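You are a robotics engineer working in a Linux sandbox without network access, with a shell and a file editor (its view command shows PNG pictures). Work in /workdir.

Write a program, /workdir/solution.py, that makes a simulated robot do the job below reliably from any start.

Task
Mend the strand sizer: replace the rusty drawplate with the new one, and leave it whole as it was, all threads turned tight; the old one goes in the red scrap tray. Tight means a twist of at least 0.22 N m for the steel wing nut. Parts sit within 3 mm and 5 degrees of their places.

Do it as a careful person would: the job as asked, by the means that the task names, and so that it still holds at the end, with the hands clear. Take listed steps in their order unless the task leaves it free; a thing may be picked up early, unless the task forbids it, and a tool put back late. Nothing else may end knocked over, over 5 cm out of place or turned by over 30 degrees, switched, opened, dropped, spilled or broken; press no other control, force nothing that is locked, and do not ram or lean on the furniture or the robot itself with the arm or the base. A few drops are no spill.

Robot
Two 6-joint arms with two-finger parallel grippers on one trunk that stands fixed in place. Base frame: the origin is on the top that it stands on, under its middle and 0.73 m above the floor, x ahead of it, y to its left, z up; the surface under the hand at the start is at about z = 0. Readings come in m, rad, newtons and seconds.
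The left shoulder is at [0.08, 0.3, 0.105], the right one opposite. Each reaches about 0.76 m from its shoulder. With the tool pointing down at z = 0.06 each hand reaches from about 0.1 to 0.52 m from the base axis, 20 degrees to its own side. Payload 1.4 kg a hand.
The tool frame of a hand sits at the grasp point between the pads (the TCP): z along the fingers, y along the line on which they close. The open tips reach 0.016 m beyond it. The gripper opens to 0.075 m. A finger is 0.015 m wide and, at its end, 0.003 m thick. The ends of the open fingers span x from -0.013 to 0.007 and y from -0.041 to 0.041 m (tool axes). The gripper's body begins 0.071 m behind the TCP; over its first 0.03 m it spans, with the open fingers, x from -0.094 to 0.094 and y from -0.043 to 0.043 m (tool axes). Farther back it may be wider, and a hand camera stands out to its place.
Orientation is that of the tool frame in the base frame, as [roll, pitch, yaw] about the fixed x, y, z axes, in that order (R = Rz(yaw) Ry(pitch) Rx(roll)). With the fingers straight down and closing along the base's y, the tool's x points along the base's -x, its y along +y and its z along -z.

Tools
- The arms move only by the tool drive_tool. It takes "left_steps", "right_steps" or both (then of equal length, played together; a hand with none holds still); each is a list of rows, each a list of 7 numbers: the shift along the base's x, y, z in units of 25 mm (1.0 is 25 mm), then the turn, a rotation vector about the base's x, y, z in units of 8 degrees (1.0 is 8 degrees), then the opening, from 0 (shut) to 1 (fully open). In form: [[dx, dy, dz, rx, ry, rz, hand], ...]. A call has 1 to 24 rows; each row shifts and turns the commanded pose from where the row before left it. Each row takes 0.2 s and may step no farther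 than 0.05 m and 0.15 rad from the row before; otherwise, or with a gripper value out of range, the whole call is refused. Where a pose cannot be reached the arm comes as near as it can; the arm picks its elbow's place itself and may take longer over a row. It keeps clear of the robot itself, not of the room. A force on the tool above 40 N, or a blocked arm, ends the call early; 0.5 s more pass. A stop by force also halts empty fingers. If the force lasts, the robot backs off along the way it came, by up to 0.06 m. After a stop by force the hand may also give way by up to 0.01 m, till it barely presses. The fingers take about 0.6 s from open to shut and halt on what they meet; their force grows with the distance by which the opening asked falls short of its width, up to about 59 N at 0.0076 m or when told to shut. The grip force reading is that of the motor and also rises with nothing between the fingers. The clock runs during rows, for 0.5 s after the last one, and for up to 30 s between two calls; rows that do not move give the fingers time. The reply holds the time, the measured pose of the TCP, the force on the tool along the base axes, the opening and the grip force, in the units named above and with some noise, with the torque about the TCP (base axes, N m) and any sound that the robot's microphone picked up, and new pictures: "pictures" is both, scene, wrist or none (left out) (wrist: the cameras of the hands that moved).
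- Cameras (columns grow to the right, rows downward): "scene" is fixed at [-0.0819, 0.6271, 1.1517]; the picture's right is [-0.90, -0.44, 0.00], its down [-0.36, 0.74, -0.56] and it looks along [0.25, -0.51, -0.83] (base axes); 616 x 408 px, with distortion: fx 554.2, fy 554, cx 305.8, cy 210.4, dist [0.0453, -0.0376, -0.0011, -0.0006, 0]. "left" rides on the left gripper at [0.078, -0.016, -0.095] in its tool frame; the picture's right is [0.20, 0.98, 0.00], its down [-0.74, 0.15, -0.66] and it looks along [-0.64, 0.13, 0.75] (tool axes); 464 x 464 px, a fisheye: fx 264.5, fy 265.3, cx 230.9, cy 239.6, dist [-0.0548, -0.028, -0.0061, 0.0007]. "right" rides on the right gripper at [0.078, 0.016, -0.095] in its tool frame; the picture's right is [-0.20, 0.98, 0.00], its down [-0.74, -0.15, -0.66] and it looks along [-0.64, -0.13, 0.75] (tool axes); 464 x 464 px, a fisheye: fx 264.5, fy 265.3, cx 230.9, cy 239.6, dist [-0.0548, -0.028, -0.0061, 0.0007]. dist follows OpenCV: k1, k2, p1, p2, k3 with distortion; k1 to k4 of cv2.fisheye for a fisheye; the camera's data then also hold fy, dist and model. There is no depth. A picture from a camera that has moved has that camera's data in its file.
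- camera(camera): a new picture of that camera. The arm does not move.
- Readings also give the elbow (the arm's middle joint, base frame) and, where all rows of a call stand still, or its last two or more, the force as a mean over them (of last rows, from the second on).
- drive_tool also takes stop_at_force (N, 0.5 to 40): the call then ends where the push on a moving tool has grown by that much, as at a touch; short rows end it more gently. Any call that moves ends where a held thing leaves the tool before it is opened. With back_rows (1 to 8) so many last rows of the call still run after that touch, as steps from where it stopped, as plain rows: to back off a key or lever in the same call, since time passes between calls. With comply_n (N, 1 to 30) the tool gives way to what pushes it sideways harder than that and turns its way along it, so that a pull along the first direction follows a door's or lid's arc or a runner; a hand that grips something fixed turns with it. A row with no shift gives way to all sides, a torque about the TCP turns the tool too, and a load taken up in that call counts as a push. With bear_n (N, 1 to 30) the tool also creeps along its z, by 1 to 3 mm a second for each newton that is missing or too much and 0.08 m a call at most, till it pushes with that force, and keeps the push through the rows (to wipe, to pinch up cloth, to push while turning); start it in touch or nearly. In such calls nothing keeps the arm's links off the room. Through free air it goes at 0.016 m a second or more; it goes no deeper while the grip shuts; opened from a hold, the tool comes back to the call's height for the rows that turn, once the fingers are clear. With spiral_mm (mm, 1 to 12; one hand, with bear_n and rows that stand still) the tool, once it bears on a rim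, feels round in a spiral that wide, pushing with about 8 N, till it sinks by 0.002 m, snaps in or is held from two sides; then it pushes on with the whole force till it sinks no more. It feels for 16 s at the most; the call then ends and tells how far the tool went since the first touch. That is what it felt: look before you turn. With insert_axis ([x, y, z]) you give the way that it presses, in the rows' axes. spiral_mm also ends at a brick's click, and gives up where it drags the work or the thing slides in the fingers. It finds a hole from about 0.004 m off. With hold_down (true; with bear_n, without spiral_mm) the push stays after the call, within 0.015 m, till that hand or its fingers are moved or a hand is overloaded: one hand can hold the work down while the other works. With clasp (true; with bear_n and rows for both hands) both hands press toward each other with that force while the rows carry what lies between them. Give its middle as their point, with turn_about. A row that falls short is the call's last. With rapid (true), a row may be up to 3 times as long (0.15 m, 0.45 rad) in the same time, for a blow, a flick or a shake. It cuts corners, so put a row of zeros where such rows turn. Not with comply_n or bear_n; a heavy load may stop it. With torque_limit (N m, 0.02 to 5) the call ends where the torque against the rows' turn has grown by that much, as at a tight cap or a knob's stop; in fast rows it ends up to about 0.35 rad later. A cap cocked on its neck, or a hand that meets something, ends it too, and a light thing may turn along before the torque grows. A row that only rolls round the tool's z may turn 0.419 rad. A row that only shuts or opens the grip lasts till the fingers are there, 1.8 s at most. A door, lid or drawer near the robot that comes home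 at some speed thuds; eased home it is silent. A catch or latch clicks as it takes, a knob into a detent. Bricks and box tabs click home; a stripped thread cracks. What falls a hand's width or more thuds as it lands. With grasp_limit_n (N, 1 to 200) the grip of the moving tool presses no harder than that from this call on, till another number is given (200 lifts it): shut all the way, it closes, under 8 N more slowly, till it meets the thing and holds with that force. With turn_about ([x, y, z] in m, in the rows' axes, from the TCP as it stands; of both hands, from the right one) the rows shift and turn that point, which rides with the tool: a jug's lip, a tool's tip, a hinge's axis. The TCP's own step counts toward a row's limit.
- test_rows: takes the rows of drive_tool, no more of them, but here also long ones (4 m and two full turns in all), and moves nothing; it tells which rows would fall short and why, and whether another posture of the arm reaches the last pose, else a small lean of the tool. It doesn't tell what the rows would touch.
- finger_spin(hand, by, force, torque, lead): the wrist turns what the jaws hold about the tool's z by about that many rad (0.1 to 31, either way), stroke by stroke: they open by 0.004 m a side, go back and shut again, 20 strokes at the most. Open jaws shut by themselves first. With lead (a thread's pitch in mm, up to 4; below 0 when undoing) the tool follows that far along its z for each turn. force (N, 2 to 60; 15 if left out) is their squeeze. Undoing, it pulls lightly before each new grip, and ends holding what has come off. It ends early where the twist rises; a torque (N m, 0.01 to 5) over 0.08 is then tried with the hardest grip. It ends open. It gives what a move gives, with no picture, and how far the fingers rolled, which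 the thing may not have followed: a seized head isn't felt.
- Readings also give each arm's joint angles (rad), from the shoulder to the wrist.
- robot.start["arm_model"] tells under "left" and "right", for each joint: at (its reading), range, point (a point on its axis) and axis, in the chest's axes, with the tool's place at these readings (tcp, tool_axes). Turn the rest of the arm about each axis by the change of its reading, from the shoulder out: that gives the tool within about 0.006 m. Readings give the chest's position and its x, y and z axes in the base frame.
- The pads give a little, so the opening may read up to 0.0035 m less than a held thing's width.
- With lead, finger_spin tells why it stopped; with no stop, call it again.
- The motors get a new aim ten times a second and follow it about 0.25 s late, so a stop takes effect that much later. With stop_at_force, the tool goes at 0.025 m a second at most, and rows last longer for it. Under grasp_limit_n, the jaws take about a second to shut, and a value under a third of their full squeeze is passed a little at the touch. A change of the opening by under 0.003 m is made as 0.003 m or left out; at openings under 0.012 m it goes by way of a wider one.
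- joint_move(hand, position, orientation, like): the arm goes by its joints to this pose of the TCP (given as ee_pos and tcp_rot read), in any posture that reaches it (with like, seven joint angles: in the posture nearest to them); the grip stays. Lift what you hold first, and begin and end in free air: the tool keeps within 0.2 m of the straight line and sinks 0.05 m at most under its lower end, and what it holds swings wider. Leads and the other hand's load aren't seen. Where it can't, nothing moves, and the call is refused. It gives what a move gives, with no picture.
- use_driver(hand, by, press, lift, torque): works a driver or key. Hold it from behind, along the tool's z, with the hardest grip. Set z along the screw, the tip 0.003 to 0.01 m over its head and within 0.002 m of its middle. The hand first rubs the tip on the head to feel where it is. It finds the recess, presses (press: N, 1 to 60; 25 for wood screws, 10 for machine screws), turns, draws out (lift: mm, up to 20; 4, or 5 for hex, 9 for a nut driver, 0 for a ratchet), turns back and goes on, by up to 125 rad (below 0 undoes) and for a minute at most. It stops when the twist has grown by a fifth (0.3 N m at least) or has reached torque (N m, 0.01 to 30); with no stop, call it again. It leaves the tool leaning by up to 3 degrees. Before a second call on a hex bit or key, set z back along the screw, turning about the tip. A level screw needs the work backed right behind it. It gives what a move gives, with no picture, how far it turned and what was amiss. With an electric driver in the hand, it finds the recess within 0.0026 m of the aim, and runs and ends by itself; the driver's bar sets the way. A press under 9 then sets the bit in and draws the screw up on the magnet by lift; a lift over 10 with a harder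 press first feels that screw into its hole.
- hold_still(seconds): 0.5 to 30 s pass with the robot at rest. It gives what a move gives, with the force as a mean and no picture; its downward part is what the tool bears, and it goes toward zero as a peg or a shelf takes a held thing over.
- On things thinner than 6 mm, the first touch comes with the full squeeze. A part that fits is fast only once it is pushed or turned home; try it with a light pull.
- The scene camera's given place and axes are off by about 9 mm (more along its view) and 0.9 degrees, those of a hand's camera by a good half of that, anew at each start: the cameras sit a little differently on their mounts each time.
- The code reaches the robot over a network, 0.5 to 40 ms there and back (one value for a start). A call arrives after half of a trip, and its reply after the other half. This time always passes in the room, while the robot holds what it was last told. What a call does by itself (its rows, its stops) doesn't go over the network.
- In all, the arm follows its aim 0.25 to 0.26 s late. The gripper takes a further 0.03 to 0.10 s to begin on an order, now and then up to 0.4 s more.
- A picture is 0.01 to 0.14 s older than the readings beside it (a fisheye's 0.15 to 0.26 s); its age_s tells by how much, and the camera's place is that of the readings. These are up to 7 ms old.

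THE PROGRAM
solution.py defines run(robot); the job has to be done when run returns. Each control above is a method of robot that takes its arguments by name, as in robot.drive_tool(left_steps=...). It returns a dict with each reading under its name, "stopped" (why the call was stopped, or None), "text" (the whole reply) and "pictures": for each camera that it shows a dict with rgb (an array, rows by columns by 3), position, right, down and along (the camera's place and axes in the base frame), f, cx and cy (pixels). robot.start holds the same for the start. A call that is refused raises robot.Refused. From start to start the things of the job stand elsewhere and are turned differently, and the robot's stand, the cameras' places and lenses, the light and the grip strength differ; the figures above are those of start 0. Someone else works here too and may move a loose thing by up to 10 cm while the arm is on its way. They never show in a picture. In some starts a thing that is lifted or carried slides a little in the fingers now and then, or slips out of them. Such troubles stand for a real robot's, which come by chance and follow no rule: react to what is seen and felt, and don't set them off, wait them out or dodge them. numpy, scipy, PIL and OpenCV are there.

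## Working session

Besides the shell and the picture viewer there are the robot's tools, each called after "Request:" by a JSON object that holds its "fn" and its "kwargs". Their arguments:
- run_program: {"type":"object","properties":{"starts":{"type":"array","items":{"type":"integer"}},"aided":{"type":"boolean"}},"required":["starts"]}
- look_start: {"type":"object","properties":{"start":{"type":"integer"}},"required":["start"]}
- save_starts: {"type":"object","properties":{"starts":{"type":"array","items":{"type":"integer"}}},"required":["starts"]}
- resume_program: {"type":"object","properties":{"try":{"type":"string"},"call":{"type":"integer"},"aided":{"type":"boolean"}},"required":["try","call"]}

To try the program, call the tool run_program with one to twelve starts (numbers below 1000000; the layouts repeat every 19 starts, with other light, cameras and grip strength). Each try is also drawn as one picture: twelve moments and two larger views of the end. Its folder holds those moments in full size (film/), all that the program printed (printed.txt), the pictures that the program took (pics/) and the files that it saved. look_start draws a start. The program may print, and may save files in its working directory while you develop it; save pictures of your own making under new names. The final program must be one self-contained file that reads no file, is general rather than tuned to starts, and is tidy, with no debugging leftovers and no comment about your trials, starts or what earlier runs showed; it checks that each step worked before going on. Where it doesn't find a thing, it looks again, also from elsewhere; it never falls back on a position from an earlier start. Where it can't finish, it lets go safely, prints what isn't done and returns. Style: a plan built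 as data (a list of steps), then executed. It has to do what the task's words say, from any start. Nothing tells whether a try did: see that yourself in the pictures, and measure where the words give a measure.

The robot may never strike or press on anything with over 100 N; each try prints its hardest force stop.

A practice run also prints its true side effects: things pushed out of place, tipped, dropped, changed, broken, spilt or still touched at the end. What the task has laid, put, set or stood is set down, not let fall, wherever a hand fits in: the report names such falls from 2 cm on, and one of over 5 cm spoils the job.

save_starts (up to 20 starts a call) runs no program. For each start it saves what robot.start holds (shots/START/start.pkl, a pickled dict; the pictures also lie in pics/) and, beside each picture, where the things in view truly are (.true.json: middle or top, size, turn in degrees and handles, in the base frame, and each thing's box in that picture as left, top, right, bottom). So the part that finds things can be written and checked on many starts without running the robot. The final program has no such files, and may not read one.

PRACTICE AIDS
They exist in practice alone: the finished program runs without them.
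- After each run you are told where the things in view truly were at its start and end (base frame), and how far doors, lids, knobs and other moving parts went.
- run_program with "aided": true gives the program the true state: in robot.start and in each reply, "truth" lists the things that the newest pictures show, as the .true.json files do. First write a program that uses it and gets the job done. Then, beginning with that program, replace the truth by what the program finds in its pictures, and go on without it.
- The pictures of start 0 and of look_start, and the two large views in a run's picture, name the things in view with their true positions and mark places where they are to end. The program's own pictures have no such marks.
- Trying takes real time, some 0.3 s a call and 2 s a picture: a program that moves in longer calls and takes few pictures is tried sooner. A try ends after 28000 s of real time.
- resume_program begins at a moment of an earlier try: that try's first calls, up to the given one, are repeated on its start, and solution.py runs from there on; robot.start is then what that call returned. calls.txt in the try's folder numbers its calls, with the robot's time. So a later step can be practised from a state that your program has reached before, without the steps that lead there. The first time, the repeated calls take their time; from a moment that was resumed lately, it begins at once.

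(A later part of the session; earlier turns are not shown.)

View /workdir/runs/047_start239/film.png

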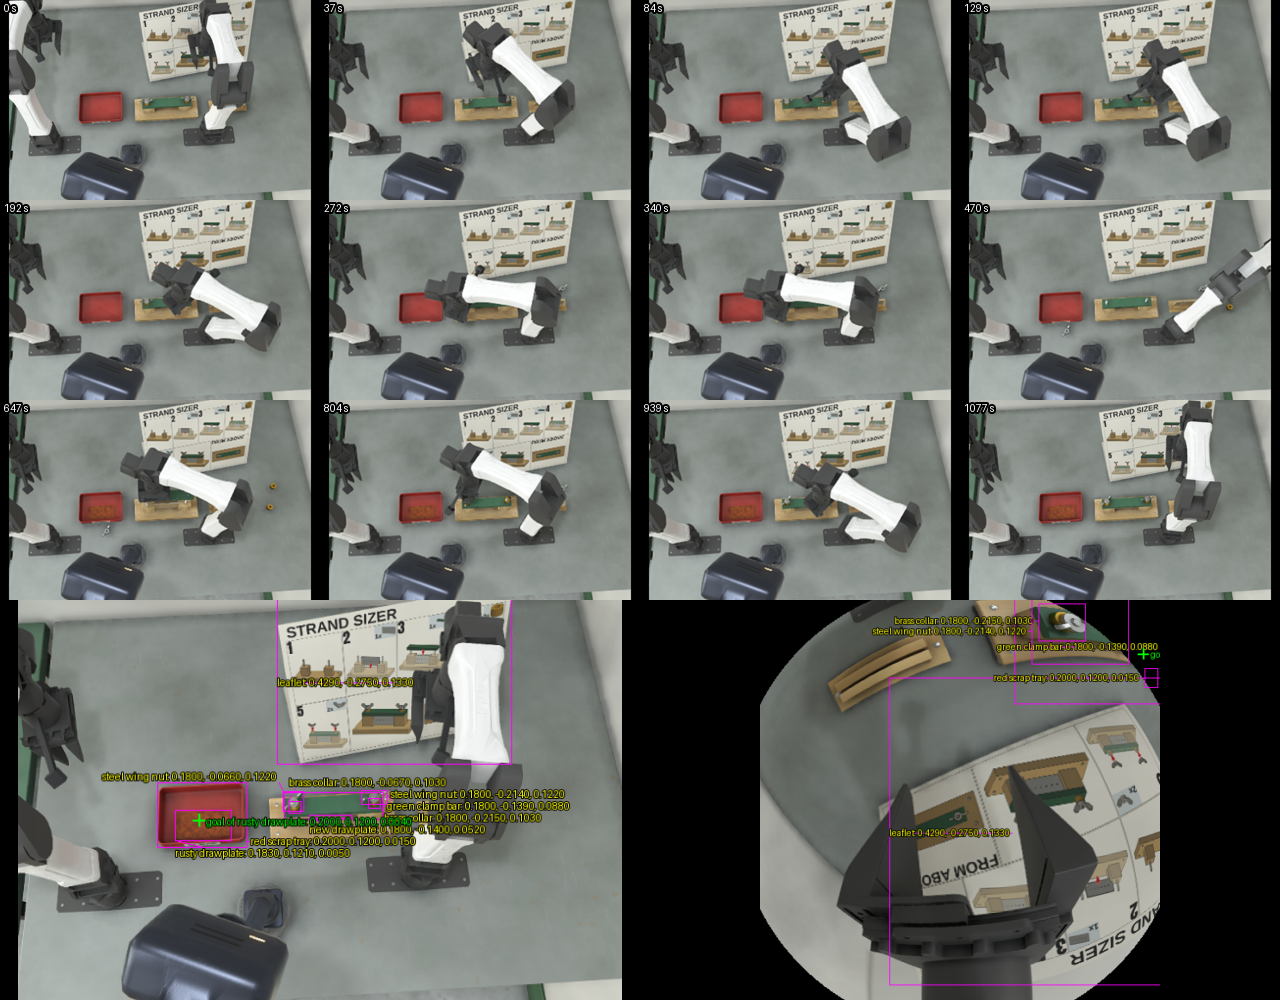

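View /workdir/runs/047_start248/film.png

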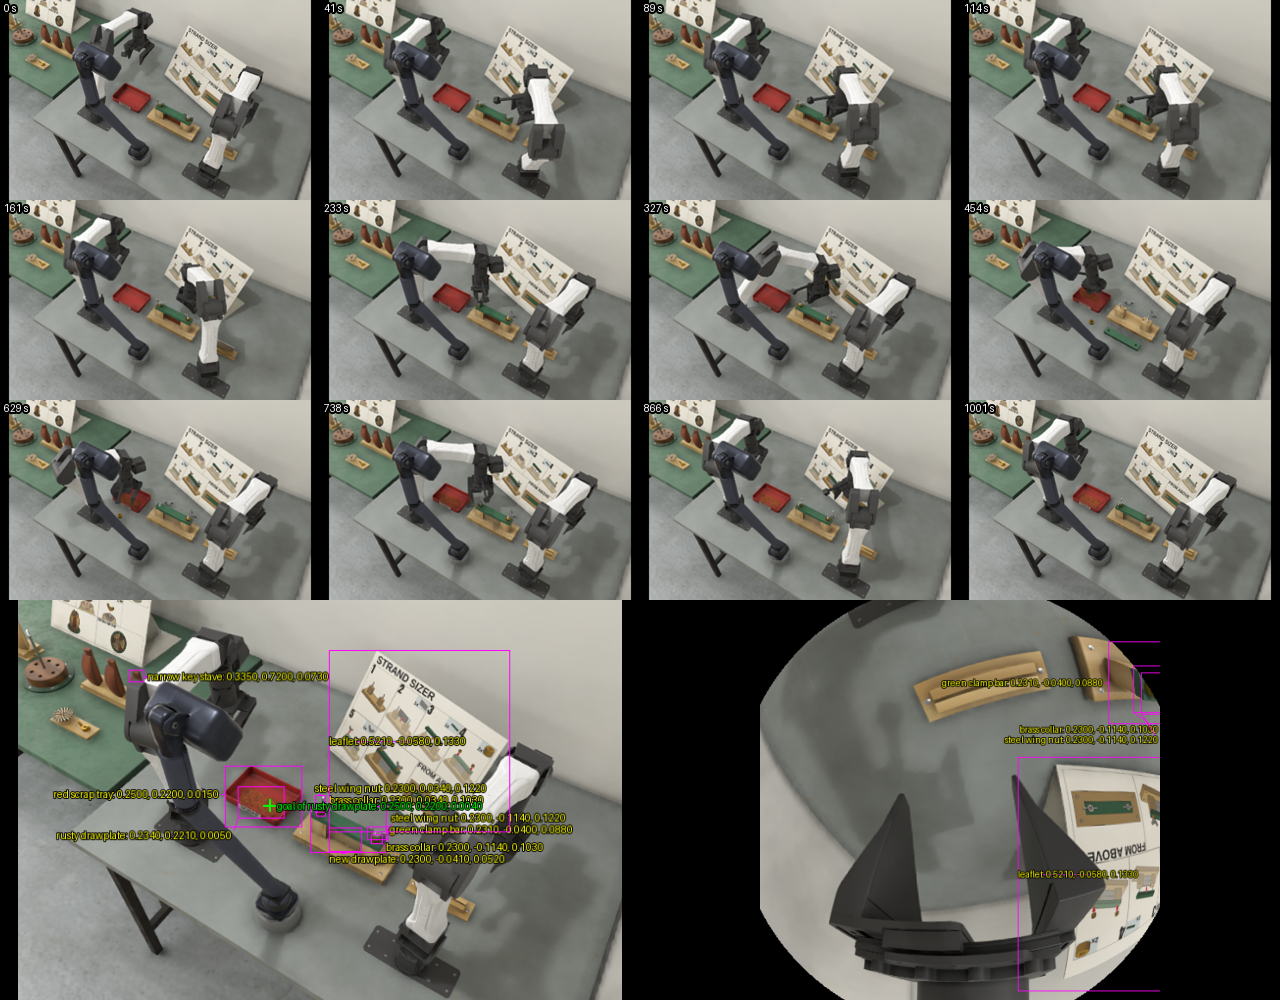

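```bash
cd /workdir && ls runs/047_start248 && tail -30 runs/047_start248/calls.txt | cut -c1-250; cat src/g_job.py
```

```text
calls.txt
film
film.png
pics
printed.txt
solution.py
646 951.4 s drive_tool
647 952.9 s drive_tool
648 955.1 s drive_tool
649 957.8 s drive_tool
650 959.2 s drive_tool
651 961.3 s drive_tool
652 964.1 s drive_tool
653 965.2 s drive_tool
654 967.6 s drive_tool
655 970.1 s drive_tool
656 971.6 s drive_tool
657 973.8 s drive_tool
658 976.5 s drive_tool
659 977.9 s drive_tool
660 980.1 s drive_tool
661 982.7 s drive_tool
662 983.9 s drive_tool
663 985.2 s drive_tool
664 986.3 s drive_tool
665 987.4 s drive_tool
666 988.6 s drive_tool
667 989.7 s drive_tool
668 990.8 s drive_tool
669 991.6 s drive_tool
670 992.9 s drive_tool
671 993.8 s drive_tool
672 993.9 s camera
673 996.0 s drive_tool
674 1000.6 s drive_tool
675 1001.3 s drive_tool
from f_bench import *  # dev


# ---------------------------------------------------------------- moving about

REST_HEIGHT, VIEW_HEIGHT, BERTH = 0.165, 0.185, 9 * MM
NEAR_BODY = 0.19  # up to this far ahead of its middle, the robot may refuse a pose so as not to meet itself
WORKPLACE = 0.47  # parts are set down within this distance of the sizer, well clear of the room's walls
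MEETING = (0.24, 0, 0.195)  # where the two hands meet, in the robot's frame


def swept(tools, gap, load=None, held=None):
    """Points all over a hand and its load, at each of these tool poses."""
    points = np.vstack([hand_points(gap)] + ([carry(held, load.points)] if load else []))
    return np.vstack([carry(tool, points) for tool in tools])


class Mover:
    """Takes the hands about the bench, one at a time, and looks for things."""

    def __init__(self, robot):
        self.robot, self.bench = robot, Bench()
        self.arms = [Arm(robot, side) for side in ("left", "right")]

    def by_nearness(self, at):
        return sorted(self.arms, key=lambda arm: arm.polar(pose(at))[1])

    def nearest(self, at):
        return self.by_nearness(at)[0]

    def travel(self, arm, goal):
        for other in self.arms:
            if other is not arm:
                self.rest(other)
        self.go(arm, goal)

    def crowding(self, arm, tools):
        """By how much, in sum, the hand and its load come too close to the bench and its things at these poses."""
        points = swept(tools, arm.gap, arm.load, arm.held)
        return (BERTH - np.minimum(self.bench.clearances(points, arm.load), points[:, 2])).clip(0).sum()

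    def permitted(self, arm, tools, gap=None):
        """Whether the robot would let a hand go through these poses. Close to its body, it is asked. It goes by the
        opening that the fingers have, so a resting hand first takes on the one that is meant."""
        if self.bench.ahead([tool[:3, 3] for tool in tools]).min() > NEAR_BODY:
            return True
        if arm.resting and gap is not None and abs(arm.gap - gap) > 15 * MM:
            arm.open(gap)
        answer, (other,) = arm.trial(tools), set(self.arms) - {arm}
        return not ("robot's body" in answer or "other arm" in answer and other.resting)

    def route(self, arm, goal):
        """The lowest level way round the shoulder to above a pose that is not crowded, or else the least crowded.
        The higher it is, the farther it has to keep from the shoulder."""
        start, best, least = arm.tool, None, np.inf
        ends, lowest = (arm.polar(start), arm.polar(goal)), max(start[2, 3], goal[2, 3])
        way, turn = np.linalg.norm((goal - start)[:2, 3]), np.linalg.norm((ends[1] - ends[0])[2:])
        stations = np.linspace(*ends, 3 + 2 * int(max(way / 0.022, turn / 0.3)))
        bow = np.outer(np.sin(np.linspace(0, np.pi, len(stations))), (0, 1, 0, 0, 0))
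        for outward, height in product((0, -0.08, 0.05), np.arange(lowest, max(lowest + MM, 0.196), 0.006)):
            path = [arm.at_polar(height, azimuth, max(radius, 0.65 * height), *turning)
                    for azimuth, radius, *turning in stations + outward * bow]
            if self.crowding(arm, path) < 0.9 * least:
                with suppress(Trouble):
                    path = [arm.eased(tool)[0] for tool in path]
                    crowding = self.crowding(arm, path) + BERTH * (not self.permitted(arm, path))
                    if crowding < 0.9 * least:
                        best, least = path, crowding
            if not least:
                break
        return best, least

    def go(self, arm, goal):
        """Go up, round the shoulder and down to a pose."""
        path, arm.resting = self.route(arm, goal)[0], False
        if path is None:
            raise Trouble(f"the {arm.side} arm finds no way")
        legs = [path[:1]] if path[0][2, 3] > arm.tool[2, 3] + 4 * MM else []
        legs += [path[2::2], [goal]] if path[0][2, 3] > goal[2, 3] + 4 * MM else [[*path[2:-1:2], goal]]
        for leg in legs:
            arm.unhindered(arm.move(*leg, stride=0.028 if arm.load else 0.035))
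        arm.arrive()

    def rest(self, arm):
        if not arm.resting:
            self.go(arm, arm.drawn_in(REST_HEIGHT, -10 * DEG, 0))
            arm.resting = True

    def withdraw(self):
        for arm in self.arms:
            self.rest(arm)

    def scene_view(self):
        self.withdraw()
        view = View(self.robot.camera(camera="scene")["pictures"]["scene"])
        view.pose = self.arms[0].stand @ view.read
        return view

    def sweep(self, arm, azimuth=45):
        """Pictures from a raised hand, from the robot's middle round to the hand's own side."""
        for roll in (45, -25, -90):
            self.travel(arm, arm.drawn_in(VIEW_HEIGHT, azimuth * DEG, roll * DEG))
            yield self.bench.look(arm)

    def close_views(self, at, size):
        """Pictures of something of this size at a point, from close by and from three sides."""
        arm, views = self.nearest(at), []
        azimuth, radius = arm.polar(pose(at))[:2]
        heights = np.arange(min(at[2] + 0.045 + size / 2, REST_HEIGHT), 0.2, 0.01)
        for roll in (-60, 0, 60):
            for back, height in product((0, 0.05, 0.1), heights):
                tool = arm.at_polar(height, azimuth, np.clip(radius - back, 0.14, 0.45), roll * DEG) @ pose(EX * -0.02)
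                if (arm.strain(tool) < 0.5 and self.bench.clearance(swept(arm.eased(tool)[:1], 0.075)) > 15 * MM
                        and self.permitted(arm, [tool])):
                    with suppress(OutOfReach):
                        self.travel(arm, tool)
                        if arm.grip < 1 and not arm.load:
                            arm.open(0.075)
                        views.append(self.bench.look(arm))
                        break
        return views

    def views(self):
        """Pictures of the whole bench, from one place after another."""
        yield self.scene_view()
        for azimuth, arm in product((5, 30), self.arms[::-1]):
            yield from self.sweep(arm, azimuth)

    def find(self, thing, views):
        """Find the tray or the rack in these pictures, or else anywhere on the bench."""
        if not (self.bench.find(views, thing) or any(self.bench.find([view], thing) for view in self.views())):
            raise Trouble(f"the {thing.name} is nowhere to be seen")

    def find_sizer(self):
        bench = self.bench
        for view in self.views():
            fit = spot(view, bench.landmark()[0], "green", 94 * MM, bench.parts["clamp bar"].size[:2], least=0.4)
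            if fit:
                eye, seen = view.pose[:3, 3], fit.found[:3, 3]
                sizer = pose(eye + (seen - eye) * eye[2] / (eye[2] - seen[2]), upright(fit.found))
                for arm in self.arms:
                    arm.anchor(sizer, on_top(20 * MM, 2 * DEG, 2 * MM))
                bench.sizer.place, bench.robot.place = pose(), inv(sizer)
                view.pose = inv(sizer) @ view.pose
                bench.bare |= plain_cells(view)[0]
                return
        raise Trouble("the sizer is nowhere to be seen")

    def survey(self):
        """Find the sizer, the tray, the rack with the new plate, and the bench's bare places."""
        bench = self.bench
        if bench.sizer.place is None:
            for arm in self.arms:
                bench.know_fingers(arm, View(self.robot.start["pictures"][arm.side]))
            self.find_sizer()
        views = [view for arm in self.arms for view in self.sweep(arm)]
        bench.robot.place = motion(np.mean([arm.state[arm.STAND] for arm in self.arms], axis=0)) @ self.arms[0].stand
        bench.find_leaflet(views)
        for thing in (bench.rack, bench.tray):
            self.find(thing, views)

    def within_reach(self, at):
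        return self.bench.ahead(at) > -0.06 and 0.05 < self.nearest(at).polar(pose(at))[1] < 0.56

    def tours(self, part):
        """Sets of pictures that between them show all places where a part may have got to."""
        yield self.close_views(np.r_[part.last_known[:2], 0.06], part.size.max())
        for arm in self.by_nearness(part.last_known):
            yield list(self.sweep(arm))
        for at in box((0, 0.1), both(0.09), [0.11]):
            yield self.close_views(np.array(at), part.size.max())
        yield [self.scene_view()]

    def in_seat(self, part, seat, play):
        """Whether a part has fallen into a seat close to where it was lost, or has got caught there."""
        if np.linalg.norm((part.last_known - seat[:3, 3])[:2]) > 0.04:
            return False
        views = self.close_views(carry(seat, part.middle), part.size.max())
        if part.thin:
            return any(self.bench.seated(view, part, seat, play) for view in views)
        yaws = range(0, 180, 12) if part.pieces is NUT else [0]
        return self.bench.identify(views, part, [seat @ spin(yaw * DEG) for yaw in yaws])

    def seek(self, part):
        """Find a part that has slipped or was moved. It may be in its seat, or lie anywhere and anyhow."""
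        bench, size, tried = self.bench, part.size.max(), []
        seats = [(part.seat, 0.5 * MM)] + [(bench.rack.place @ RACKED, 6 * MM)] * (part is bench.new)
        if any(self.in_seat(part, seat, play) for seat, play in seats):
            return
        for views in self.tours(part):
            oddities = [(area / (0.1 + np.linalg.norm((at - part.last_known)[:2])), at) for view in views
                        for area, at in bench.oddities(view, part)
                        if area > size * part.size[2] / 8 and self.within_reach(at)]
            for _, at in sorted(oddities, key=lambda oddity: -oddity[0])[:4]:
                if all(np.linalg.norm((at - other)[:2]) > 0.2 * size + 5 * MM for other in tried):
                    tried.append(at)
                    close = self.close_views(at, size)
                    if len(close) < 2:
                        close += views
                    spots = [spot for view in close for _, spot in bench.oddities(view, part)]
                    spots = [spot for spot in spots if np.linalg.norm((spot - at)[:2]) < 0.5 * size + 0.015]
                    if spots and bench.identify(close, part, bench.guesses(part, np.median(spots, axis=0))):
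                        return
        raise Trouble(f"the {part.name} is nowhere to be seen")


# ---------------------------------------------------------------- taking and placing parts

class Handler(Mover):
    """Takes parts, and sets them down on the bench or into their places."""

    def holder(self, part):
        return next((arm for arm in self.arms if arm.load is part), None)

    def choose(self, part, *places):
        """The arm and the grasp that serve best to take a part and to bring it to these places, or None."""
        bench, charted, floor = self.bench, self.bench.charted(), part.lowest(part.place) - 0.3 * MM
        # These two are modelled too large, so a slight overlap with them is only a drawback.
        rough = [thing for thing in (bench.robot, bench.leaflet) if thing.place is not None]

        def cost(arm, grasp, place):
            first = place @ grasp.tool
            roll, points = abs(arm.polar(first)[2]), swept([first], grasp.opening)
            if first[2, 2] > -0.72 or roll > MOST_ROLL - 5 * DEG or points[:, 2].min() < floor:
                return np.inf
            room = bench.clearance(points + EZ * 2 * MM, part, *rough)
            loose = np.min([thing.distance(points) for thing in rough], axis=0)
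            if room < 0.5 * MM or (loose == 0).mean() > 0.1:
                return np.inf
            room, strain = min(room, loose.min()), arm.strain(first)
            if part.round and strain > 4 * DEG and not (grasp.makeshift or part.mounted):
                return np.inf
            tools = [place @ grasp.tool for place in places]
            if part.round or grasp.makeshift:
                tools = [arm.at_polar(tool[2, 3], *arm.polar(tool)[:2]) for tool in tools]
            onward = sum(4 * arm.strain(tool) + 0.3 * arm.polar(tool)[1] for tool in tools)
            if grasp.makeshift:
                left = tipping(self.stance(part, grasp, inv(grasp.tool)))
                onward = min(onward, 1) + grasp.makeshift + 3 * max(0, left - 30 * DEG) * (not part.thin)
                onward += 2 * (part is bench.new and not self.passable(arm, part, grasp))
            return (4 * strain + 0.3 * arm.polar(first)[1] + onward + self.stretched(arm, part)
                    + 0.01 * roll + slant(first) + 3 * abs(grasp.tool[1, 3])
                    + 20 * max(0, 12 * MM - room) + 200 * max(0, 3 * MM - room) + 30 * (loose == 0).mean()
                    + sum(0.5 * (apart(tool, first, 0.05) < 0.01) for tool in part.tried)
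                    + (not part.mounted) * (1 - at_cells(charted, points[points[:, 2] < first[2, 3] + 0.11]).mean()))

        least, best = np.inf, None
        makeshifts = [] if part.mounted else sorted(part.makeshifts(), key=lambda grasp: grasp.makeshift)
        for grasp in part.grasps + makeshifts:
            turns = [0] if part.round or part.mounted or grasp.makeshift else [0, np.pi]
            for arm, turn in product(self.arms, turns) if grasp.makeshift < least else ():
                value = cost(arm, grasp, part.place @ spin(turn)) + (3 if part is bench.new else 0.3) * turn
                if value < least and self.permitted(arm, [part.place @ spin(turn) @ grasp.tool], grasp.opening):
                    least, best = value, (arm, grasp, part.place @ spin(turn))
        if best is None:
            return None
        arm, grasp, part.place = best
        return arm, grasp

    def stretched(self, arm, part):
        """Whether an arm would have to lean over a nut's or collar's stud, which is closer to the other one."""
        over = arm.at_polar(part.entry + 0.02, *arm.polar(part.home)[:2])
        return part.round and arm is not self.nearest(part.home[:3, 3]) and arm.strain(over) > 3 * DEG

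    def open_ways(self, part, place):
        """Ways that bring a part away from the things near it and well within reach, the best first. Each is the
        shift after a short first leg, and the shift at the end."""
< truncated lines 305-596 >
...set_down(arm, place)
        self.bench.shunned.pop()
        place = arm.tool @ arm.held
        if part.thin:
            self.lay_down(arm, place[:3, 0])
        elif tipping(place) < 70 * DEG:
            self.release(arm, pose([*place[:2, 3], part.lowest(place)], upright(place)))
        else:
            self.release(arm, place)
        self.watch(arm, part)

    @staticmethod
    def freed(part, by=6 * MM):
        """A part's place straight above its home, just free of the sizer."""
        return pose([*part.home[:2, 3], part.entry + by])

    def sidestep(self, arm):
        """Take a plate to the side of the sizer, so that it passes the studs at a distance."""
        beside = shifted(self.freed(arm.load, 10 * MM), EX * np.sign(arm.shoulder[0]) * 0.045)
        self.travel(arm, beside @ inv(arm.held))
        self.bench.look(arm)

    def square_up(self, arm):
        """Stand a plate on the sizer's base, where it cannot fall between the slack fingers, and grip it anew."""
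        part, grasp = arm.load, arm.grasp
        stand = shifted(part.home, EX * np.sign(arm.shoulder[0]) * 0.031)
        self.sidestep(arm)
        arm.unhindered(arm.move(shifted(stand, EZ * 0.02) @ inv(arm.held), stride=0.015))
        self.bench.look(arm)
        self.set_down(arm, stand, 15 * MM)
        arm.relax()
        stand = upright(pose([*(arm.tool @ arm.held)[:2, 3], stand[2, 3]], arm.tool @ arm.held))
        arm.open(grasp.width + 4 * MM)
        arm.settle(stand @ grasp.tool)
        self.grip(arm, part, grasp)
        self.lift(arm, part, grasp, stand)

    @staticmethod
    def aim(arm, place, aside=0.0):
        """The tool pose that brings the load to a place, or some mm aside. A round part keeps its turn."""
        if arm.load.round:
            place = pose(place[:3, 3], upright(arm.tool @ arm.held))
        return shifted(place, EY * aside * MM) @ inv(arm.held)

    def insert(self, arm, roll=0.0):
        """Bring the load over its place, line it up by pictures and lower it till it is seated. Where it catches,
        it is drawn up and tried anew, also a little to either side."""
        part = arm.load
        if part.thin and np.linalg.norm((arm.tool @ arm.held)[:2, 3]) > 0.01:
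            self.sidestep(arm)
        over = self.freed(part, 10 * MM) @ inv(arm.held)
        self.travel(arm, arm.at_polar(over[2, 3], *arm.polar(over)[:2], roll) if part.round else over)
        entered, catch, seated = (-7 * MM, 6, 9 * MM) if part.thin else (-4 * MM, 12, 3.5 * MM)
        for aside in (0, 0, 1.5, -1.5):
            for rise, within in ((7 * MM, MM), (4 * MM, 0.6 * MM)):
                self.bench.look(arm)
                if part.thin and apart(inv(arm.grasp.tool), arm.held, 0.07) > 14 * MM:
                    raise Trouble(f"the {part.name} sits askew in the fingers")
                arm.settle(self.aim(arm, self.freed(part, rise), aside), within)
            free = arm.force[2] + catch
            if (self.lower(arm, self.aim(arm, self.freed(part, entered), aside), 2 * MM) < MM and arm.force[2] < free
                    and self.lower(arm, self.aim(arm, part.seat)) < seated):
                return
            self.draw_up(arm)
        raise Trouble(f"the {part.name} does not go in")


# ---------------------------------------------------------------- the steps of the job

STROKE_END, WINGS_PASS = 90 * DEG, 64 * MM


class Job(Handler):

    def take_off(self, part):
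        """Set a part on the bench, unless it stands there already."""
        if self.holder(part) or part.lowest(part.place) > 4 * MM or slant(part.place) > 3 * DEG:
            self.park(self.pick(part, self.freed(part)))

    def put_on(self, part):
        if not part.mounted:
            arm = self.take(part, self.freed(part), part.home)
            self.insert(arm)
            self.release(arm, part.home)
            if not self.bench.seated(self.bench.look(arm), part, part.home):
                self.bench.forget(part)
                raise Trouble(f"the {part.name} does not sit in its place")
        part.place, part.mounted = part.home, True

    def in_tray(self, part):
        corners = carry(inv(self.bench.tray.place) @ part.place, part.shape.corners)
        return (abs(corners) < self.bench.tray.size * (0.5, 0.5, 1) + 5 * MM).all()

    def scrap(self, part):
        """Lay the plate in the tray. If it has fallen in, one try is made to lay it down anew."""
        if self.holder(part) or part.fell or not self.in_tray(part):
            part.fell = False
            arm = self.pick(part, *[self.freed(part)] * part.mounted, self.bench.tray.place)
            if np.linalg.norm(arm.tool[:2, 3]) < 0.03 and not arm.grasp.makeshift:
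                self.sidestep(arm)
            self.into_tray(arm)
            self.watch(arm, part)
            if not self.in_tray(part):
                raise Trouble(f"the {part.name} does not lie in the tray")

    def into_tray(self, arm):
        tray, stance = self.bench.tray, self.stance(arm.load, arm.grasp, arm.held)
        foot = pose((0 if arm.grasp.makeshift else -24 * MM, 0, 4 * MM))
        stand = min((foot @ spin(turn) @ stance for turn in (0, np.pi)),
                    key=lambda stand: abs(arm.polar(tray.place @ stand @ inv(arm.held))[2]))
        self.travel(arm, shifted(tray.place @ stand, EZ * 0.04) @ inv(arm.held))
        view = self.bench.look(arm)
        if not self.bench.follow(view, tray):
            self.find(tray, [view])
            raise Trouble("the tray is not where it was")
        arm.settle(shifted(tray.place @ stand, EZ * 0.03) @ inv(arm.held), 2 * MM)
        if self.lower(arm, tray.place @ stand @ inv(arm.held), 8 * MM) > 12 * MM:
            raise Trouble("the plate did not reach the tray's floor")
        self.lay_down(arm, tray.place[:3, 0], foot[2, 3])

    # ---- the wing nuts

    @staticmethod
    def on_nut(arm, part, roll):
        at = carry(part.place, part.grasps[0].tool[:3, 3])
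        return arm.at_polar(at[2], *arm.polar(pose(at))[:2], roll)

    def rolling(self, arm, part, to, lead=0.0):
        """The commands that roll the hand round a stud, rising by `lead` for each rad."""
        start = arm.polar(arm.tool)[2]
        rolls = np.linspace(start, to, 2 + int(abs(to - start) / 0.402))[1:]
        return arm.way(arm.aim, [shifted(self.on_nut(arm, part, roll), EZ * lead * (roll - start)) for roll in rolls])

    def stroke(self, arm, part, to, limit):
        """Turn a gripped nut along its thread. Tells why the turn stopped short, or None."""
        start, lead = arm.polar(arm.tool)[2], PITCH / (2 * np.pi)
        stopped = arm.drive(self.rolling(arm, part, to, lead), torque_limit=limit)
        turned = arm.polar(arm.tool)[2] - start
        part.place = shifted(part.place @ spin(turned), EZ * lead * turned)
        return stopped

    def regrip(self, arm, part, roll):
        """Open wide, roll back over the wings and take the hub again."""
        aims = [arm.aim] + self.rolling(arm, part, roll)
        arm.unhindered(arm.drive(aims, [WINGS_PASS / 0.075] * len(aims)))
        self.grip(arm, part, part.grasps[0])

    @staticmethod
    def wing_roll(arm, part, way):
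        """The roll at which the fingers lie along the wings, at the start of a stroke this way round."""
        roll = heading(part.place[:3, 0]) - arm.azimuth(part.place[:3, 3])
        return wrap(roll + way * 30 * DEG, np.pi) - way * 30 * DEG

    def take_hub(self, part, way):
        """Take a nut that is on its stud by its hub. Where the wings were misjudged, a light grip finds the way."""
        arm, grasp = self.nearest(part.place[:3, 3]), part.grasps[0]
        over = self.above(part, part.place, part.place @ grasp.tool)
        self.travel(arm, shifted(self.on_nut(arm, part, self.wing_roll(arm, part, way)), over))
        arm.open(WINGS_PASS)
        self.bench.look(arm)
        roll = arm.polar(arm.tool)[2]
        arm.settle(shifted(self.on_nut(arm, part, roll), over), 2 * MM)
        arm.unhindered(arm.creep(shifted(self.on_nut(arm, part, roll), EZ * 2 * MM), 12 * MM, stop_at_force=25))
        self.bench.follow_nut(self.bench.look(arm), part)
        for _ in range(7):
            roll = self.wing_roll(arm, part, way)
            arm.unhindered(arm.drive(self.rolling(arm, part, roll)))
            arm.settle(self.on_nut(arm, part, roll), MM)
            arm.open(0, grasp_limit_n=8)
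            if arm.gap < grasp.width - 6 * MM:
                self.bench.forget(part)
                raise Trouble(f"the {part.name} is not on its stud")
            if arm.gap < grasp.width + 1.5 * MM:
                self.grip(arm, part, grasp)
                return arm
            arm.open(WINGS_PASS)
            part.place = part.place @ spin(27 * DEG)
        raise Trouble(f"the fingers do not get at the hub of the {part.name}")

    @staticmethod
    def comes_off(arm):
        """Whether the gripped nut follows a light pull."""
        start, aim = arm.tool, arm.aim
        arm.creep(shifted(start, EZ * 7 * MM), 3.5 * MM)
        if arm.tool[2, 3] - start[2, 3] > 4 * MM:
            return True
        arm.drive(arm.line(arm.aim, aim, 7 * MM))
        return False

    def unscrew(self, part):
        if part.mounted:
            arm = self.take_hub(part, 1)
            for _ in range(20):
                stopped = self.stroke(arm, part, STROKE_END, 0.35)
                if (stopped or part.place[2, 3] > THREAD_TOP - 2 * MM) and self.comes_off(arm):
                    self.lift(arm, part, part.grasps[0], shifted(self.bench.forget(part), EZ * 6 * MM))
                    break
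                arm.unhindered(stopped)
                self.regrip(arm, part, -STROKE_END)
            else:
                raise Trouble(f"the {part.name} does not come off")
        self.take_off(part)

    def start_thread(self, part):
        """Set a nut on its stud and give it half a turn, bearing on it lightly. It must then resist a pull."""
        arm = self.take(part, self.freed(part))
        self.insert(arm, STROKE_END)
        arm.relax()
        part.place = pose([*part.seat[:2, 3], arm.tool[2, 3] - arm.grasp.tool[2, 3] - MM], upright(arm.tool @ arm.held))
        self.stroke(arm, part, -STROKE_END, 0.3)
        if self.comes_off(arm):
            self.bench.forget(part)
            raise Trouble(f"the {part.name} does not catch its thread")
        part.place[2, 3] = THREAD_TOP - PITCH / 2
        part.mounted, arm.load = True, None
        self.regrip(arm, part, STROKE_END)
        return arm

    def screw_on(self, part):
        arm = self.take_hub(part, -1) if part.mounted else self.start_thread(part)
        for _ in range(20):
            if self.stroke(arm, part, -STROKE_END, 0.3):
                break
            self.regrip(arm, part, STROKE_END)
        else:
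            raise Trouble(f"the {part.name} does not get tight")
        if part.place[2, 3] > part.home[2, 3] + 3 * MM:
            raise Trouble(f"the {part.name} stopped short of its collar")
        self.tighten(arm, part)
        arm.relax()
        arm.open(part.grasps[0].width + 6 * MM, WINGS_PASS)
        arm.unhindered(arm.move(shifted(arm.tool, self.above(part, part.place, arm.tool)), stride=0.015))
        self.bench.follow_nut(self.bench.look(arm), part)

    @staticmethod
    def tighten(arm, part):
        """Turn on in small steps till the twist is well over what is asked."""
        enough = max(arm.torque[2] + 0.35, 0.5)
        for _ in range(15):
            arm.unhindered(arm.drive([arm.aim @ spin(4 * DEG)] * 3))
            print('   tz', arm.torque[2], np.degrees(arm.polar(arm.tool)[2]))  # dev
            if arm.torque[2] > enough:
                return
        raise Trouble(f"the {part.name} does not get tight")

    # ---- going through the plan

    def clear_hands(self):
        """Bring each working hand up into free air; an empty one opens first."""
        for arm in self.arms:
            if arm.load:
                self.draw_up(arm)
            elif not arm.resting:
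                arm.open(min(arm.gap + 0.02, 0.075))
                height, (azimuth, radius, *turn) = arm.tool[2, 3], arm.polar(arm.tool)
                height += np.clip(0.155 - height, 0.005, 0.05)
                arm.move(arm.at_polar(height, azimuth, max(radius, min(height, 0.15)), *turn), stride=0.015)
            if abs(arm.tool[2, 1]) > 0.5:
                arm.move(shifted(levelled(arm.tool), EZ * 0.01))

    def recover(self, afresh):
        """After a trouble: free the hands and find what is lost. To start `afresh`, a load is set down. The new
        plate would fall flat, and is gripped anew instead."""
        self.clear_hands()
        for arm in self.arms:
            if arm.load is self.bench.new and not arm.grasp.makeshift:
                self.square_up(arm)
            elif afresh and arm.load and not arm.load.thin:
                self.park(arm)
        for part in self.bench.parts.values():
            if part.place is None and not self.holder(part) and not (part is self.bench.new and self.bench.racked):
                self.seek(part)
                if part.off_seat() < 4 * MM:
                    part.place, part.mounted = pose(part.seat[:3, 3], part.place if part.round else None), True

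    def attempt(self, action, *arguments):
        """Do something, and anew after each trouble. Tells whether it is done."""
        for tried in range(16):
            try:
                if tried:
                    self.recover(afresh=tried % 3 == 0)
                action(*arguments)
                return True
            except (Trouble, self.robot.Refused, ValueError, cv2.error) as trouble:
                print(f"Trouble: {trouble}")
                import traceback; traceback.print_exc() if not isinstance(trouble, Trouble) else 0  # dev
        return False

    def let_go(self):
        """Set down what is held, and draw both hands back."""
        self.clear_hands()
        for arm in self.arms:
            if arm.load:
                self.park(arm)
        self.withdraw()


PLAN = [
    ("survey", None),
    ("unscrew", "right wing nut"),
    ("unscrew", "left wing nut"),
    ("take_off", "left collar"),
    ("take_off", "right collar"),
    ("take_off", "clamp bar"),
    ("scrap", "rusty plate"),
    ("put_on", "new plate"),
    ("put_on", "clamp bar"),
    ("put_on", "right collar"),
    ("put_on", "left collar"),
    ("screw_on", "left wing nut"),
    ("screw_on", "right wing nut"),
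    ("withdraw", None),
]


def run(robot):
    job = Job(robot)
    for index, (step, name) in enumerate(PLAN):
        if not job.attempt(getattr(job, step), *([job.bench.parts[name]] if name else [])):
            job.attempt(job.let_go)
            left = (" ".join(filter(None, entry)).replace("_", " ") for entry in PLAN[index:])
            print("Not done:", "; ".join(left))
            return
    print("The sizer is mended, and the rusty plate lies in the scrap tray.")
```

```bash
cd /workdir && sed -n 303,600p src/g_job.py
```

```text
                self.bench.look(arm)
                arm.settle(tools[0], 2 * MM)
                if self.lower(arm, tool, 8 * MM) > -6 * MM:
                    part.last_place = shifted(place, 0.7 * way)
                    ends = [shifted(arm.tool, by + unit(by) * 8 * MM) for by in (first, way)]
                    arm.drive([arm.aim] * 6 + arm.way(arm.aim, ends, 4 * MM), bear_n=6)
                arm.move(shifted(arm.tool, EZ * 0.04), stride=0.015)
                return

    @staticmethod
    def beyond(part, place, tool, way):
        """The shift this way that takes the fingertips from round a part to just clear of it and of its stud."""
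        points = carry(place, part.shape.corners)
        if part.round and place[2, 3] > POST_TOP:
            points = np.vstack([points, [*place[:2, 3], STUD_TOP]])
        return way * (((points - tool[:3, 3]) @ way).max() + TIP + 10 * MM)

    def above(self, part, place, tool):
        return self.beyond(part, place, tool, unit(EZ - tool[:3, 1] * tool[2, 1]))

    def way_out(self, part, place, tool):
        """The poses by which the hand leaves a part. A finger under it goes out level, so as not to lift it."""
        if abs(tool[2, 1]) < 0.5:
            return [shifted(tool, self.above(part, place, tool))]
        clear = shifted(tool, self.beyond(part, place, tool, unit(tool[:3, 2] * (-1, -1, 0))) + EZ * MM)
        return [clear, shifted(clear, EZ * 0.02), shifted(levelled(clear), EZ * 0.045)]

    def reach_for(self, arm, part, grasp):
        """Bring the open fingers round a part, steering by pictures."""
        rise = self.above(part, part.place, part.place @ grasp.tool)
        self.travel(arm, shifted(part.place @ grasp.tool, rise))
        arm.open(grasp.opening)
        self.watch(arm, part)
        arm.settle(shifted(part.place @ grasp.tool, rise), 2 * MM)
        stride, force = (3 * MM, 18) if grasp.makeshift else (12 * MM, 25)
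        arm.unhindered(arm.creep(shifted(part.place @ grasp.tool, unit(rise) * 2 * MM), stride, stop_at_force=force))
        self.watch(arm, part, strict=not grasp.makeshift)
        arm.settle(part.place @ grasp.tool, MM)

    def watch(self, arm, part, strict=True):
        """Take a picture, and see where exactly a loose part is."""
        view = self.bench.look(arm)
        if not (part.mounted or self.bench.follow(view, part) or self.bench.hidden(view, part)) and strict:
            self.bench.forget(part)
            raise Trouble(f"the {part.name} is not where it was")

    @staticmethod
    def grip(arm, part, grasp):
        arm.open(grasp.width + 4 * MM, max(grasp.width - 9 * MM, 0), grasp_limit_n=200)
        if not max(-4.5 * MM, 0.7 * MM - grasp.width) < arm.gap - grasp.width < 2 * MM:
            raise Trouble(f"the fingers did not close on the {part.name}")

    def lift(self, arm, part, grasp, place):
        """Draw a gripped part straight up from a place till it is free, and see how it has come along."""
        arm.load, arm.grasp, arm.held = part, grasp, inv(arm.tool) @ place
        if part.thin:
            self.bench.look(arm, just_gripped=True)
        self.draw_up(arm)
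        self.bench.look(arm)

    @staticmethod
    def draw_up(arm):
        part, place = arm.load, arm.tool @ arm.held
        threaded = np.linalg.norm((place - part.home)[:2, 3]) < 0.01
        rise = part.entry + 10 * MM - place[2, 3] if threaded else min(0.026, REST_HEIGHT - arm.tool[2, 3])
        if rise > 2 * MM:
            arm.unhindered(arm.creep(shifted(arm.tool, EZ * rise), 8 * MM, stop_at_force=30))

    def pick(self, part, *places):
        """The arm that holds a part, after picking it up if none does. Where it is hemmed in, each third try is
        to drag it out."""
        if not self.holder(part):
            part.tries += 1
            if self.bench.ahead(part.place[:3, 3]) < NEAR_BODY:
                self.withdraw()  # so that neither arm is in the way when the robot is asked about the other
            if part.tries % 3 == 0 and self.bench.hemmed_in(part) or (choice := self.choose(part, *places)) is None:
                self.drag(part)
                raise Trouble(f"no hand gets at the {part.name}")
            arm, grasp = choice
            part.tried.append(part.place @ grasp.tool)
            self.reach_for(arm, part, grasp)
            place = self.bench.forget(part)
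            self.grip(arm, part, grasp)
            self.lift(arm, part, grasp, place)
            part.tried, part.tries = [], 0
        return self.holder(part)

    def take(self, part, *places):
        """The arm that holds a part properly. One that lies awkwardly or far off is first set up near its home."""
        for _ in range(3):
            arm = self.pick(part, *places)
            if not (arm.grasp.makeshift or self.stretched(arm, part)):
                return arm
            if part.thin and self.passable(arm, part, arm.grasp):
                self.square_up(self.hand_over(arm))
            else:
                self.park(arm)
        raise Trouble(f"no hand takes the {part.name} properly")

    @staticmethod
    def passable(arm, plate, grasp):
        """Whether a plate, held by its edges, sticks out on the camera's side, and with that end which belongs on
        the other hand's side of the sizer."""
        return carry(inv(grasp.tool), plate.middle)[0] > 30 * MM and grasp.tool[1, 0] * np.sign(arm.shoulder[1]) < -0.93

    def hand_over(self, giver):
        """Pass a plate that is held by its edges to the other hand, which takes it by its faces."""
        part, shown, (taker,) = giver.load, copy(giver.load), set(self.arms) - {giver}
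        inward = (90 if giver.side == "right" else -90) * DEG
        self.travel(giver, self.bench.robot.place @ downward(MEETING, 0, 45 * DEG, inward))
        self.bench.look(giver)
        grasp = min((grasp for grasp in part.grasps if grasp.tool[1, 3] * giver.held[0, 1] > 0),
                    key=lambda grasp: 4 * taker.strain(self.freed(part, 10 * MM) @ grasp.tool) + slant(grasp.tool))
        shown.place = giver.tool @ giver.held
        if shown.place[2, 2] < 0:
            shown.place = shown.place @ pose(2 * part.middle, rot(EY * np.pi))
        try:
            self.go(taker, shown.place @ grasp.tool @ pose(EZ * -0.04))
            taker.open(grasp.opening)
            for back in (32 * MM, 0):
                view = self.bench.look(taker)
                view.blinds.append((fingers(giver.gap), inv(view.pose) @ giver.tool))
                self.bench.follow(view, shown)
                taker.settle(shown.place @ grasp.tool @ pose(EZ * -back), MM)
            self.grip(taker, part, grasp)
            giver.load, taker.load, taker.grasp, taker.held = None, part, grasp, inv(taker.tool) @ shown.place
        finally:
            for arm in (taker, giver):
                if not (arm.load or arm.resting):
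                    arm.open(arm.gap + 5 * MM, arm.gap + 12 * MM)
                    arm.move(arm.tool @ pose(EZ * -0.05), stride=0.015)
                    self.rest(arm)
        self.bench.look(taker, just_gripped=True)
        return taker

    @staticmethod
    def lower(arm, tool, beyond=5 * MM):
        """Go down to a pose and a little beyond, till the load bears. Tells how far above the pose that was."""
        near, stopped = shifted(tool, EZ * 5 * MM), None
        if arm.tool[2, 3] > near[2, 3] + 3 * MM:
            stopped = arm.creep(near, 8 * MM, stop_at_force=18)
        stopped = stopped or arm.creep(shifted(tool, -EZ * beyond), 2 * MM, stop_at_force=8)
        if stopped and "force" not in stopped:
            arm.unhindered(stopped)
        return arm.tool[2, 3] - tool[2, 3]

    def release(self, arm, place):
        """Let go of a load that comes to rest at this place, and draw the fingers clear of it."""
        part, grasp = arm.load, arm.grasp
        arm.relax()
        way = self.way_out(part, arm.tool @ arm.held, arm.tool)
        arm.load, part.place = None, place
        if len(way) > 1:
            arm.open(grasp.width + 6 * MM)
        else:
            arm.open(grasp.width + 4 * MM, grasp.opening)
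        arm.unhindered(arm.move(*way, stride=0.015))

    def lay_down(self, arm, toward, floor=0.0):
        """Let go of a plate. One that stands on its edge sinks flat, leaning on a finger all the way."""
        part = arm.load
        if arm.grasp.makeshift:
            return self.release(arm, shifted(arm.tool @ arm.held, EZ * (floor - part.lowest(arm.tool @ arm.held))))
        arm.relax()
        start, stand = arm.tool, upright(arm.tool @ arm.held)
        way = np.sign(stand[:3, 0] @ toward)
        tips, aims, gaps = start[2, 3] - stand[2, 3] - TIP, [], []
        for lean in np.repeat(np.arange(0, 91, 6), 2) * DEG:
            reach, height = part.size[2] * np.sin(lean), np.clip(part.size[2] * np.cos(lean) - 20 * MM, 6 * MM, tips)
            gap = 12 * MM + 63 * MM * np.sin(lean) ** 2
            shift = way * stand[:3, 0] * (reach + 2 * MM - gap / 2) * (lean > 0) + EZ * (height - tips)
            aims.append(arm.aim_for(shifted(start, shift)))
            gaps.append(gap / 0.075)
        arm.load, part.place = None, stand @ pose((way * 1.5 * MM, 0, 1.5 * MM), rot(EY * way * np.pi / 2))
        arm.unhindered(arm.drive(aims, gaps))
        arm.unhindered(arm.move(shifted(arm.tool, EZ * 0.06), stride=0.015))

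    @staticmethod
    def stance(part, grasp, held):
        """How a held part can be set down: upright, or as nearly so as the hand can lean. A flat plate stays flat."""
        tool, hand = inv(held), hand_points(grasp.width + 6 * MM)
        if part.thin:
            flat = part.laid(rot(EY * np.sign(tool[0, 2]) * np.pi / 2))
            return shifted(flat, EZ * max(0, -carry(flat @ tool, hand)[:, 2].min())) if grasp.makeshift else pose()
        lean, axis = np.arccos(np.clip(-tool[2, 2], -1, 1)), unit(np.cross(EZ, tool[:3, 2]))
        for most in np.arange(55 if part.round else 42, -1, -5) * DEG:
            place = part.laid(rot(axis * max(lean - most, 0)))
            if (carry(place @ tool, hand)[:, 2] > 0.1 * (TIP - hand[:, 2]) - MM).all():
                break
        return place

    def bare_places(self, arm, part, grasp, held, stance, reserved, span):
        """Places on bare bench for a part in this stance, those close to its home first."""
        bench = self.bench
        room, charted = bench.elbow_room(reserved), bench.charted()
        cells, lean = GRID[::4, ::4].reshape(-1, 3), slant(stance @ inv(held))
        offsets = (cells - arm.shoulder)[:, :2]
        usable = (at_cells(room, cells) > 25 * MM) & (abs(np.linalg.norm(offsets, axis=1) - 0.28) < span - 0.03 * lean)
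        usable &= (bench.ahead(cells) > 0.09) & (np.linalg.norm(cells, axis=1) < WORKPLACE)
        cells, azimuths, options = cells[usable], heading(offsets[usable].T), []
        way = np.linalg.norm((cells - part.home[:3, 3])[:, :2], axis=1)
        if self.stretched(arm, part):
            way += 3 * (np.linalg.norm((cells - self.nearest(part.home[:3, 3]).shoulder)[:, :2], axis=1) - 0.38).clip(0)
        for yaw in np.arange(-180, 180, 30 if part.round and lean < 0.3 else 15) * DEG:
            place = spin(yaw) @ stance
            tool = place @ inv(held)
            least = at_cells(room, cells[:, None] + carry(place, part.points)).min(1)
            hand = swept([tool], grasp.opening)[hand_points(0)[:, 2] > -0.11]
            known = at_cells(charted, cells[:, None] + hand).all(1)
            roll = abs(wrap(arm.polar(tool)[2] + arm.azimuth(tool[:3, 3]) - azimuths))
            inward = -lean * np.cos(heading(tool[:3, 2]) - azimuths)
            cost = way - 2 * least.clip(0, 0.04) + 0.01 * roll + 0.05 * inward
            good = known & (least > 12 * MM) & (roll < 100 * DEG) & (inward < 0.2)
            if part is bench.new:  # so that this hand can take it by the end that serves to pass it on
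                good &= abs(wrap(heading(place[:3, 1] * arm.shoulder[1]) - azimuths)) < 105 * DEG
            options += [(value, shifted(place, at)) for value, at in zip(cost[good], cells[good])]
        return [place for _, place in sorted(options, key=lambda option: option[0])]

    def parking(self, arm, part, grasp, held, reserved=()):
        """A place for a part with room for the hand: close by, or else farther off, or else as the part lay."""
        stance, lying = self.stance(part, grasp, held), part.laid(grasp.lay)
        wishes = (stance, list(reserved), 0.12, 18 * MM), (stance, [], 0.24, 10 * MM), (lying, [], 0.2, 10 * MM)
        for *wish, berth in wishes:
            awkward = []
            for place in self.bare_places(arm, part, grasp, held, *wish):
                if len(awkward) > 4 or any(np.linalg.norm((place - other)[:2, 3]) < 0.04 for other in awkward):
                    continue
                tool = place @ inv(held)
                tools = [shifted(levelled(tool), EZ * 0.03), shifted(tool, EZ * 0.02), tool]
                tools += self.way_out(part, place, tool)
                room = self.bench.clearance(swept(tools, grasp.opening), part)
                if room > berth and max(map(arm.strain, tools)) < 0.1 * DEG:
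                    if arm.load is not part or self.permitted(arm, tools) and not self.route(arm, tools[0])[1]:
                        return place
                    awkward.append(place)
            if awkward:
                return awkward[0]
        raise Trouble(f"there is no bare place for the {part.name}")

    def set_down(self, arm, place, leeway=6 * MM):
        """Lower the load from just above a place till it bears there."""
        arm.settle(shifted(place @ inv(arm.held), EZ * 0.015), 2 * MM)
        if self.lower(arm, place @ inv(arm.held), 8 * MM) > leeway:
            raise Trouble(f"something is in the way of the {arm.load.name}")

    def park(self, arm):
        """Set the load down on the bench. A place is kept free for the bar; one that fails is not tried again."""
        part, bar, reserved = arm.load, self.bench.parts["clamp bar"], []
        if bar.mounted and (choice := self.choose(bar, self.freed(bar))):
            porter, grasp = choice
            reserved = [copy(bar)]
            reserved[0].place = self.parking(porter, bar, grasp, inv(grasp.tool))
        place = self.parking(arm, part, arm.grasp, arm.held, reserved)
        self.bench.shunned.append(place[:3, 3])
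        self.travel(arm, shifted(levelled(place @ inv(arm.held)), EZ * 0.03))
        self.bench.look(arm)
        self.set_down(arm, place)
        self.bench.shunned.pop()
        place = arm.tool @ arm.held
        if part.thin:
            self.lay_down(arm, place[:3, 0])
        elif tipping(place) < 70 * DEG:
            self.release(arm, pose([*place[:2, 3], part.lowest(place)], upright(place)))
        else:
            self.release(arm, place)
        self.watch(arm, part)

    @staticmethod
    def freed(part, by=6 * MM):
        """A part's place straight above its home, just free of the sizer."""
        return pose([*part.home[:2, 3], part.entry + by])

    def sidestep(self, arm):
        """Take a plate to the side of the sizer, so that it passes the studs at a distance."""
        beside = shifted(self.freed(arm.load, 10 * MM), EX * np.sign(arm.shoulder[0]) * 0.045)
        self.travel(arm, beside @ inv(arm.held))
        self.bench.look(arm)

    def square_up(self, arm):
        """Stand a plate on the sizer's base, where it cannot fall between the slack fingers, and grip it anew."""
        part, grasp = arm.load, arm.grasp
        stand = shifted(part.home, EX * np.sign(arm.shoulder[0]) * 0.031)
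        self.sidestep(arm)
        arm.unhindered(arm.move(shifted(stand, EZ * 0.02) @ inv(arm.held), stride=0.015))
        self.bench.look(arm)
        self.set_down(arm, stand, 15 * MM)
        arm.relax()
        stand = upright(pose([*(arm.tool @ arm.held)[:2, 3], stand[2, 3]], arm.tool @ arm.held))
        arm.open(grasp.width + 4 * MM)
        arm.settle(stand @ grasp.tool)
        self.grip(arm, part, grasp)
        self.lift(arm, part, grasp, stand)

    @staticmethod
    def aim(arm, place, aside=0.0):
        """The tool pose that brings the load to a place, or some mm aside. A round part keeps its turn."""
        if arm.load.round:
            place = pose(place[:3, 3], upright(arm.tool @ arm.held))
```

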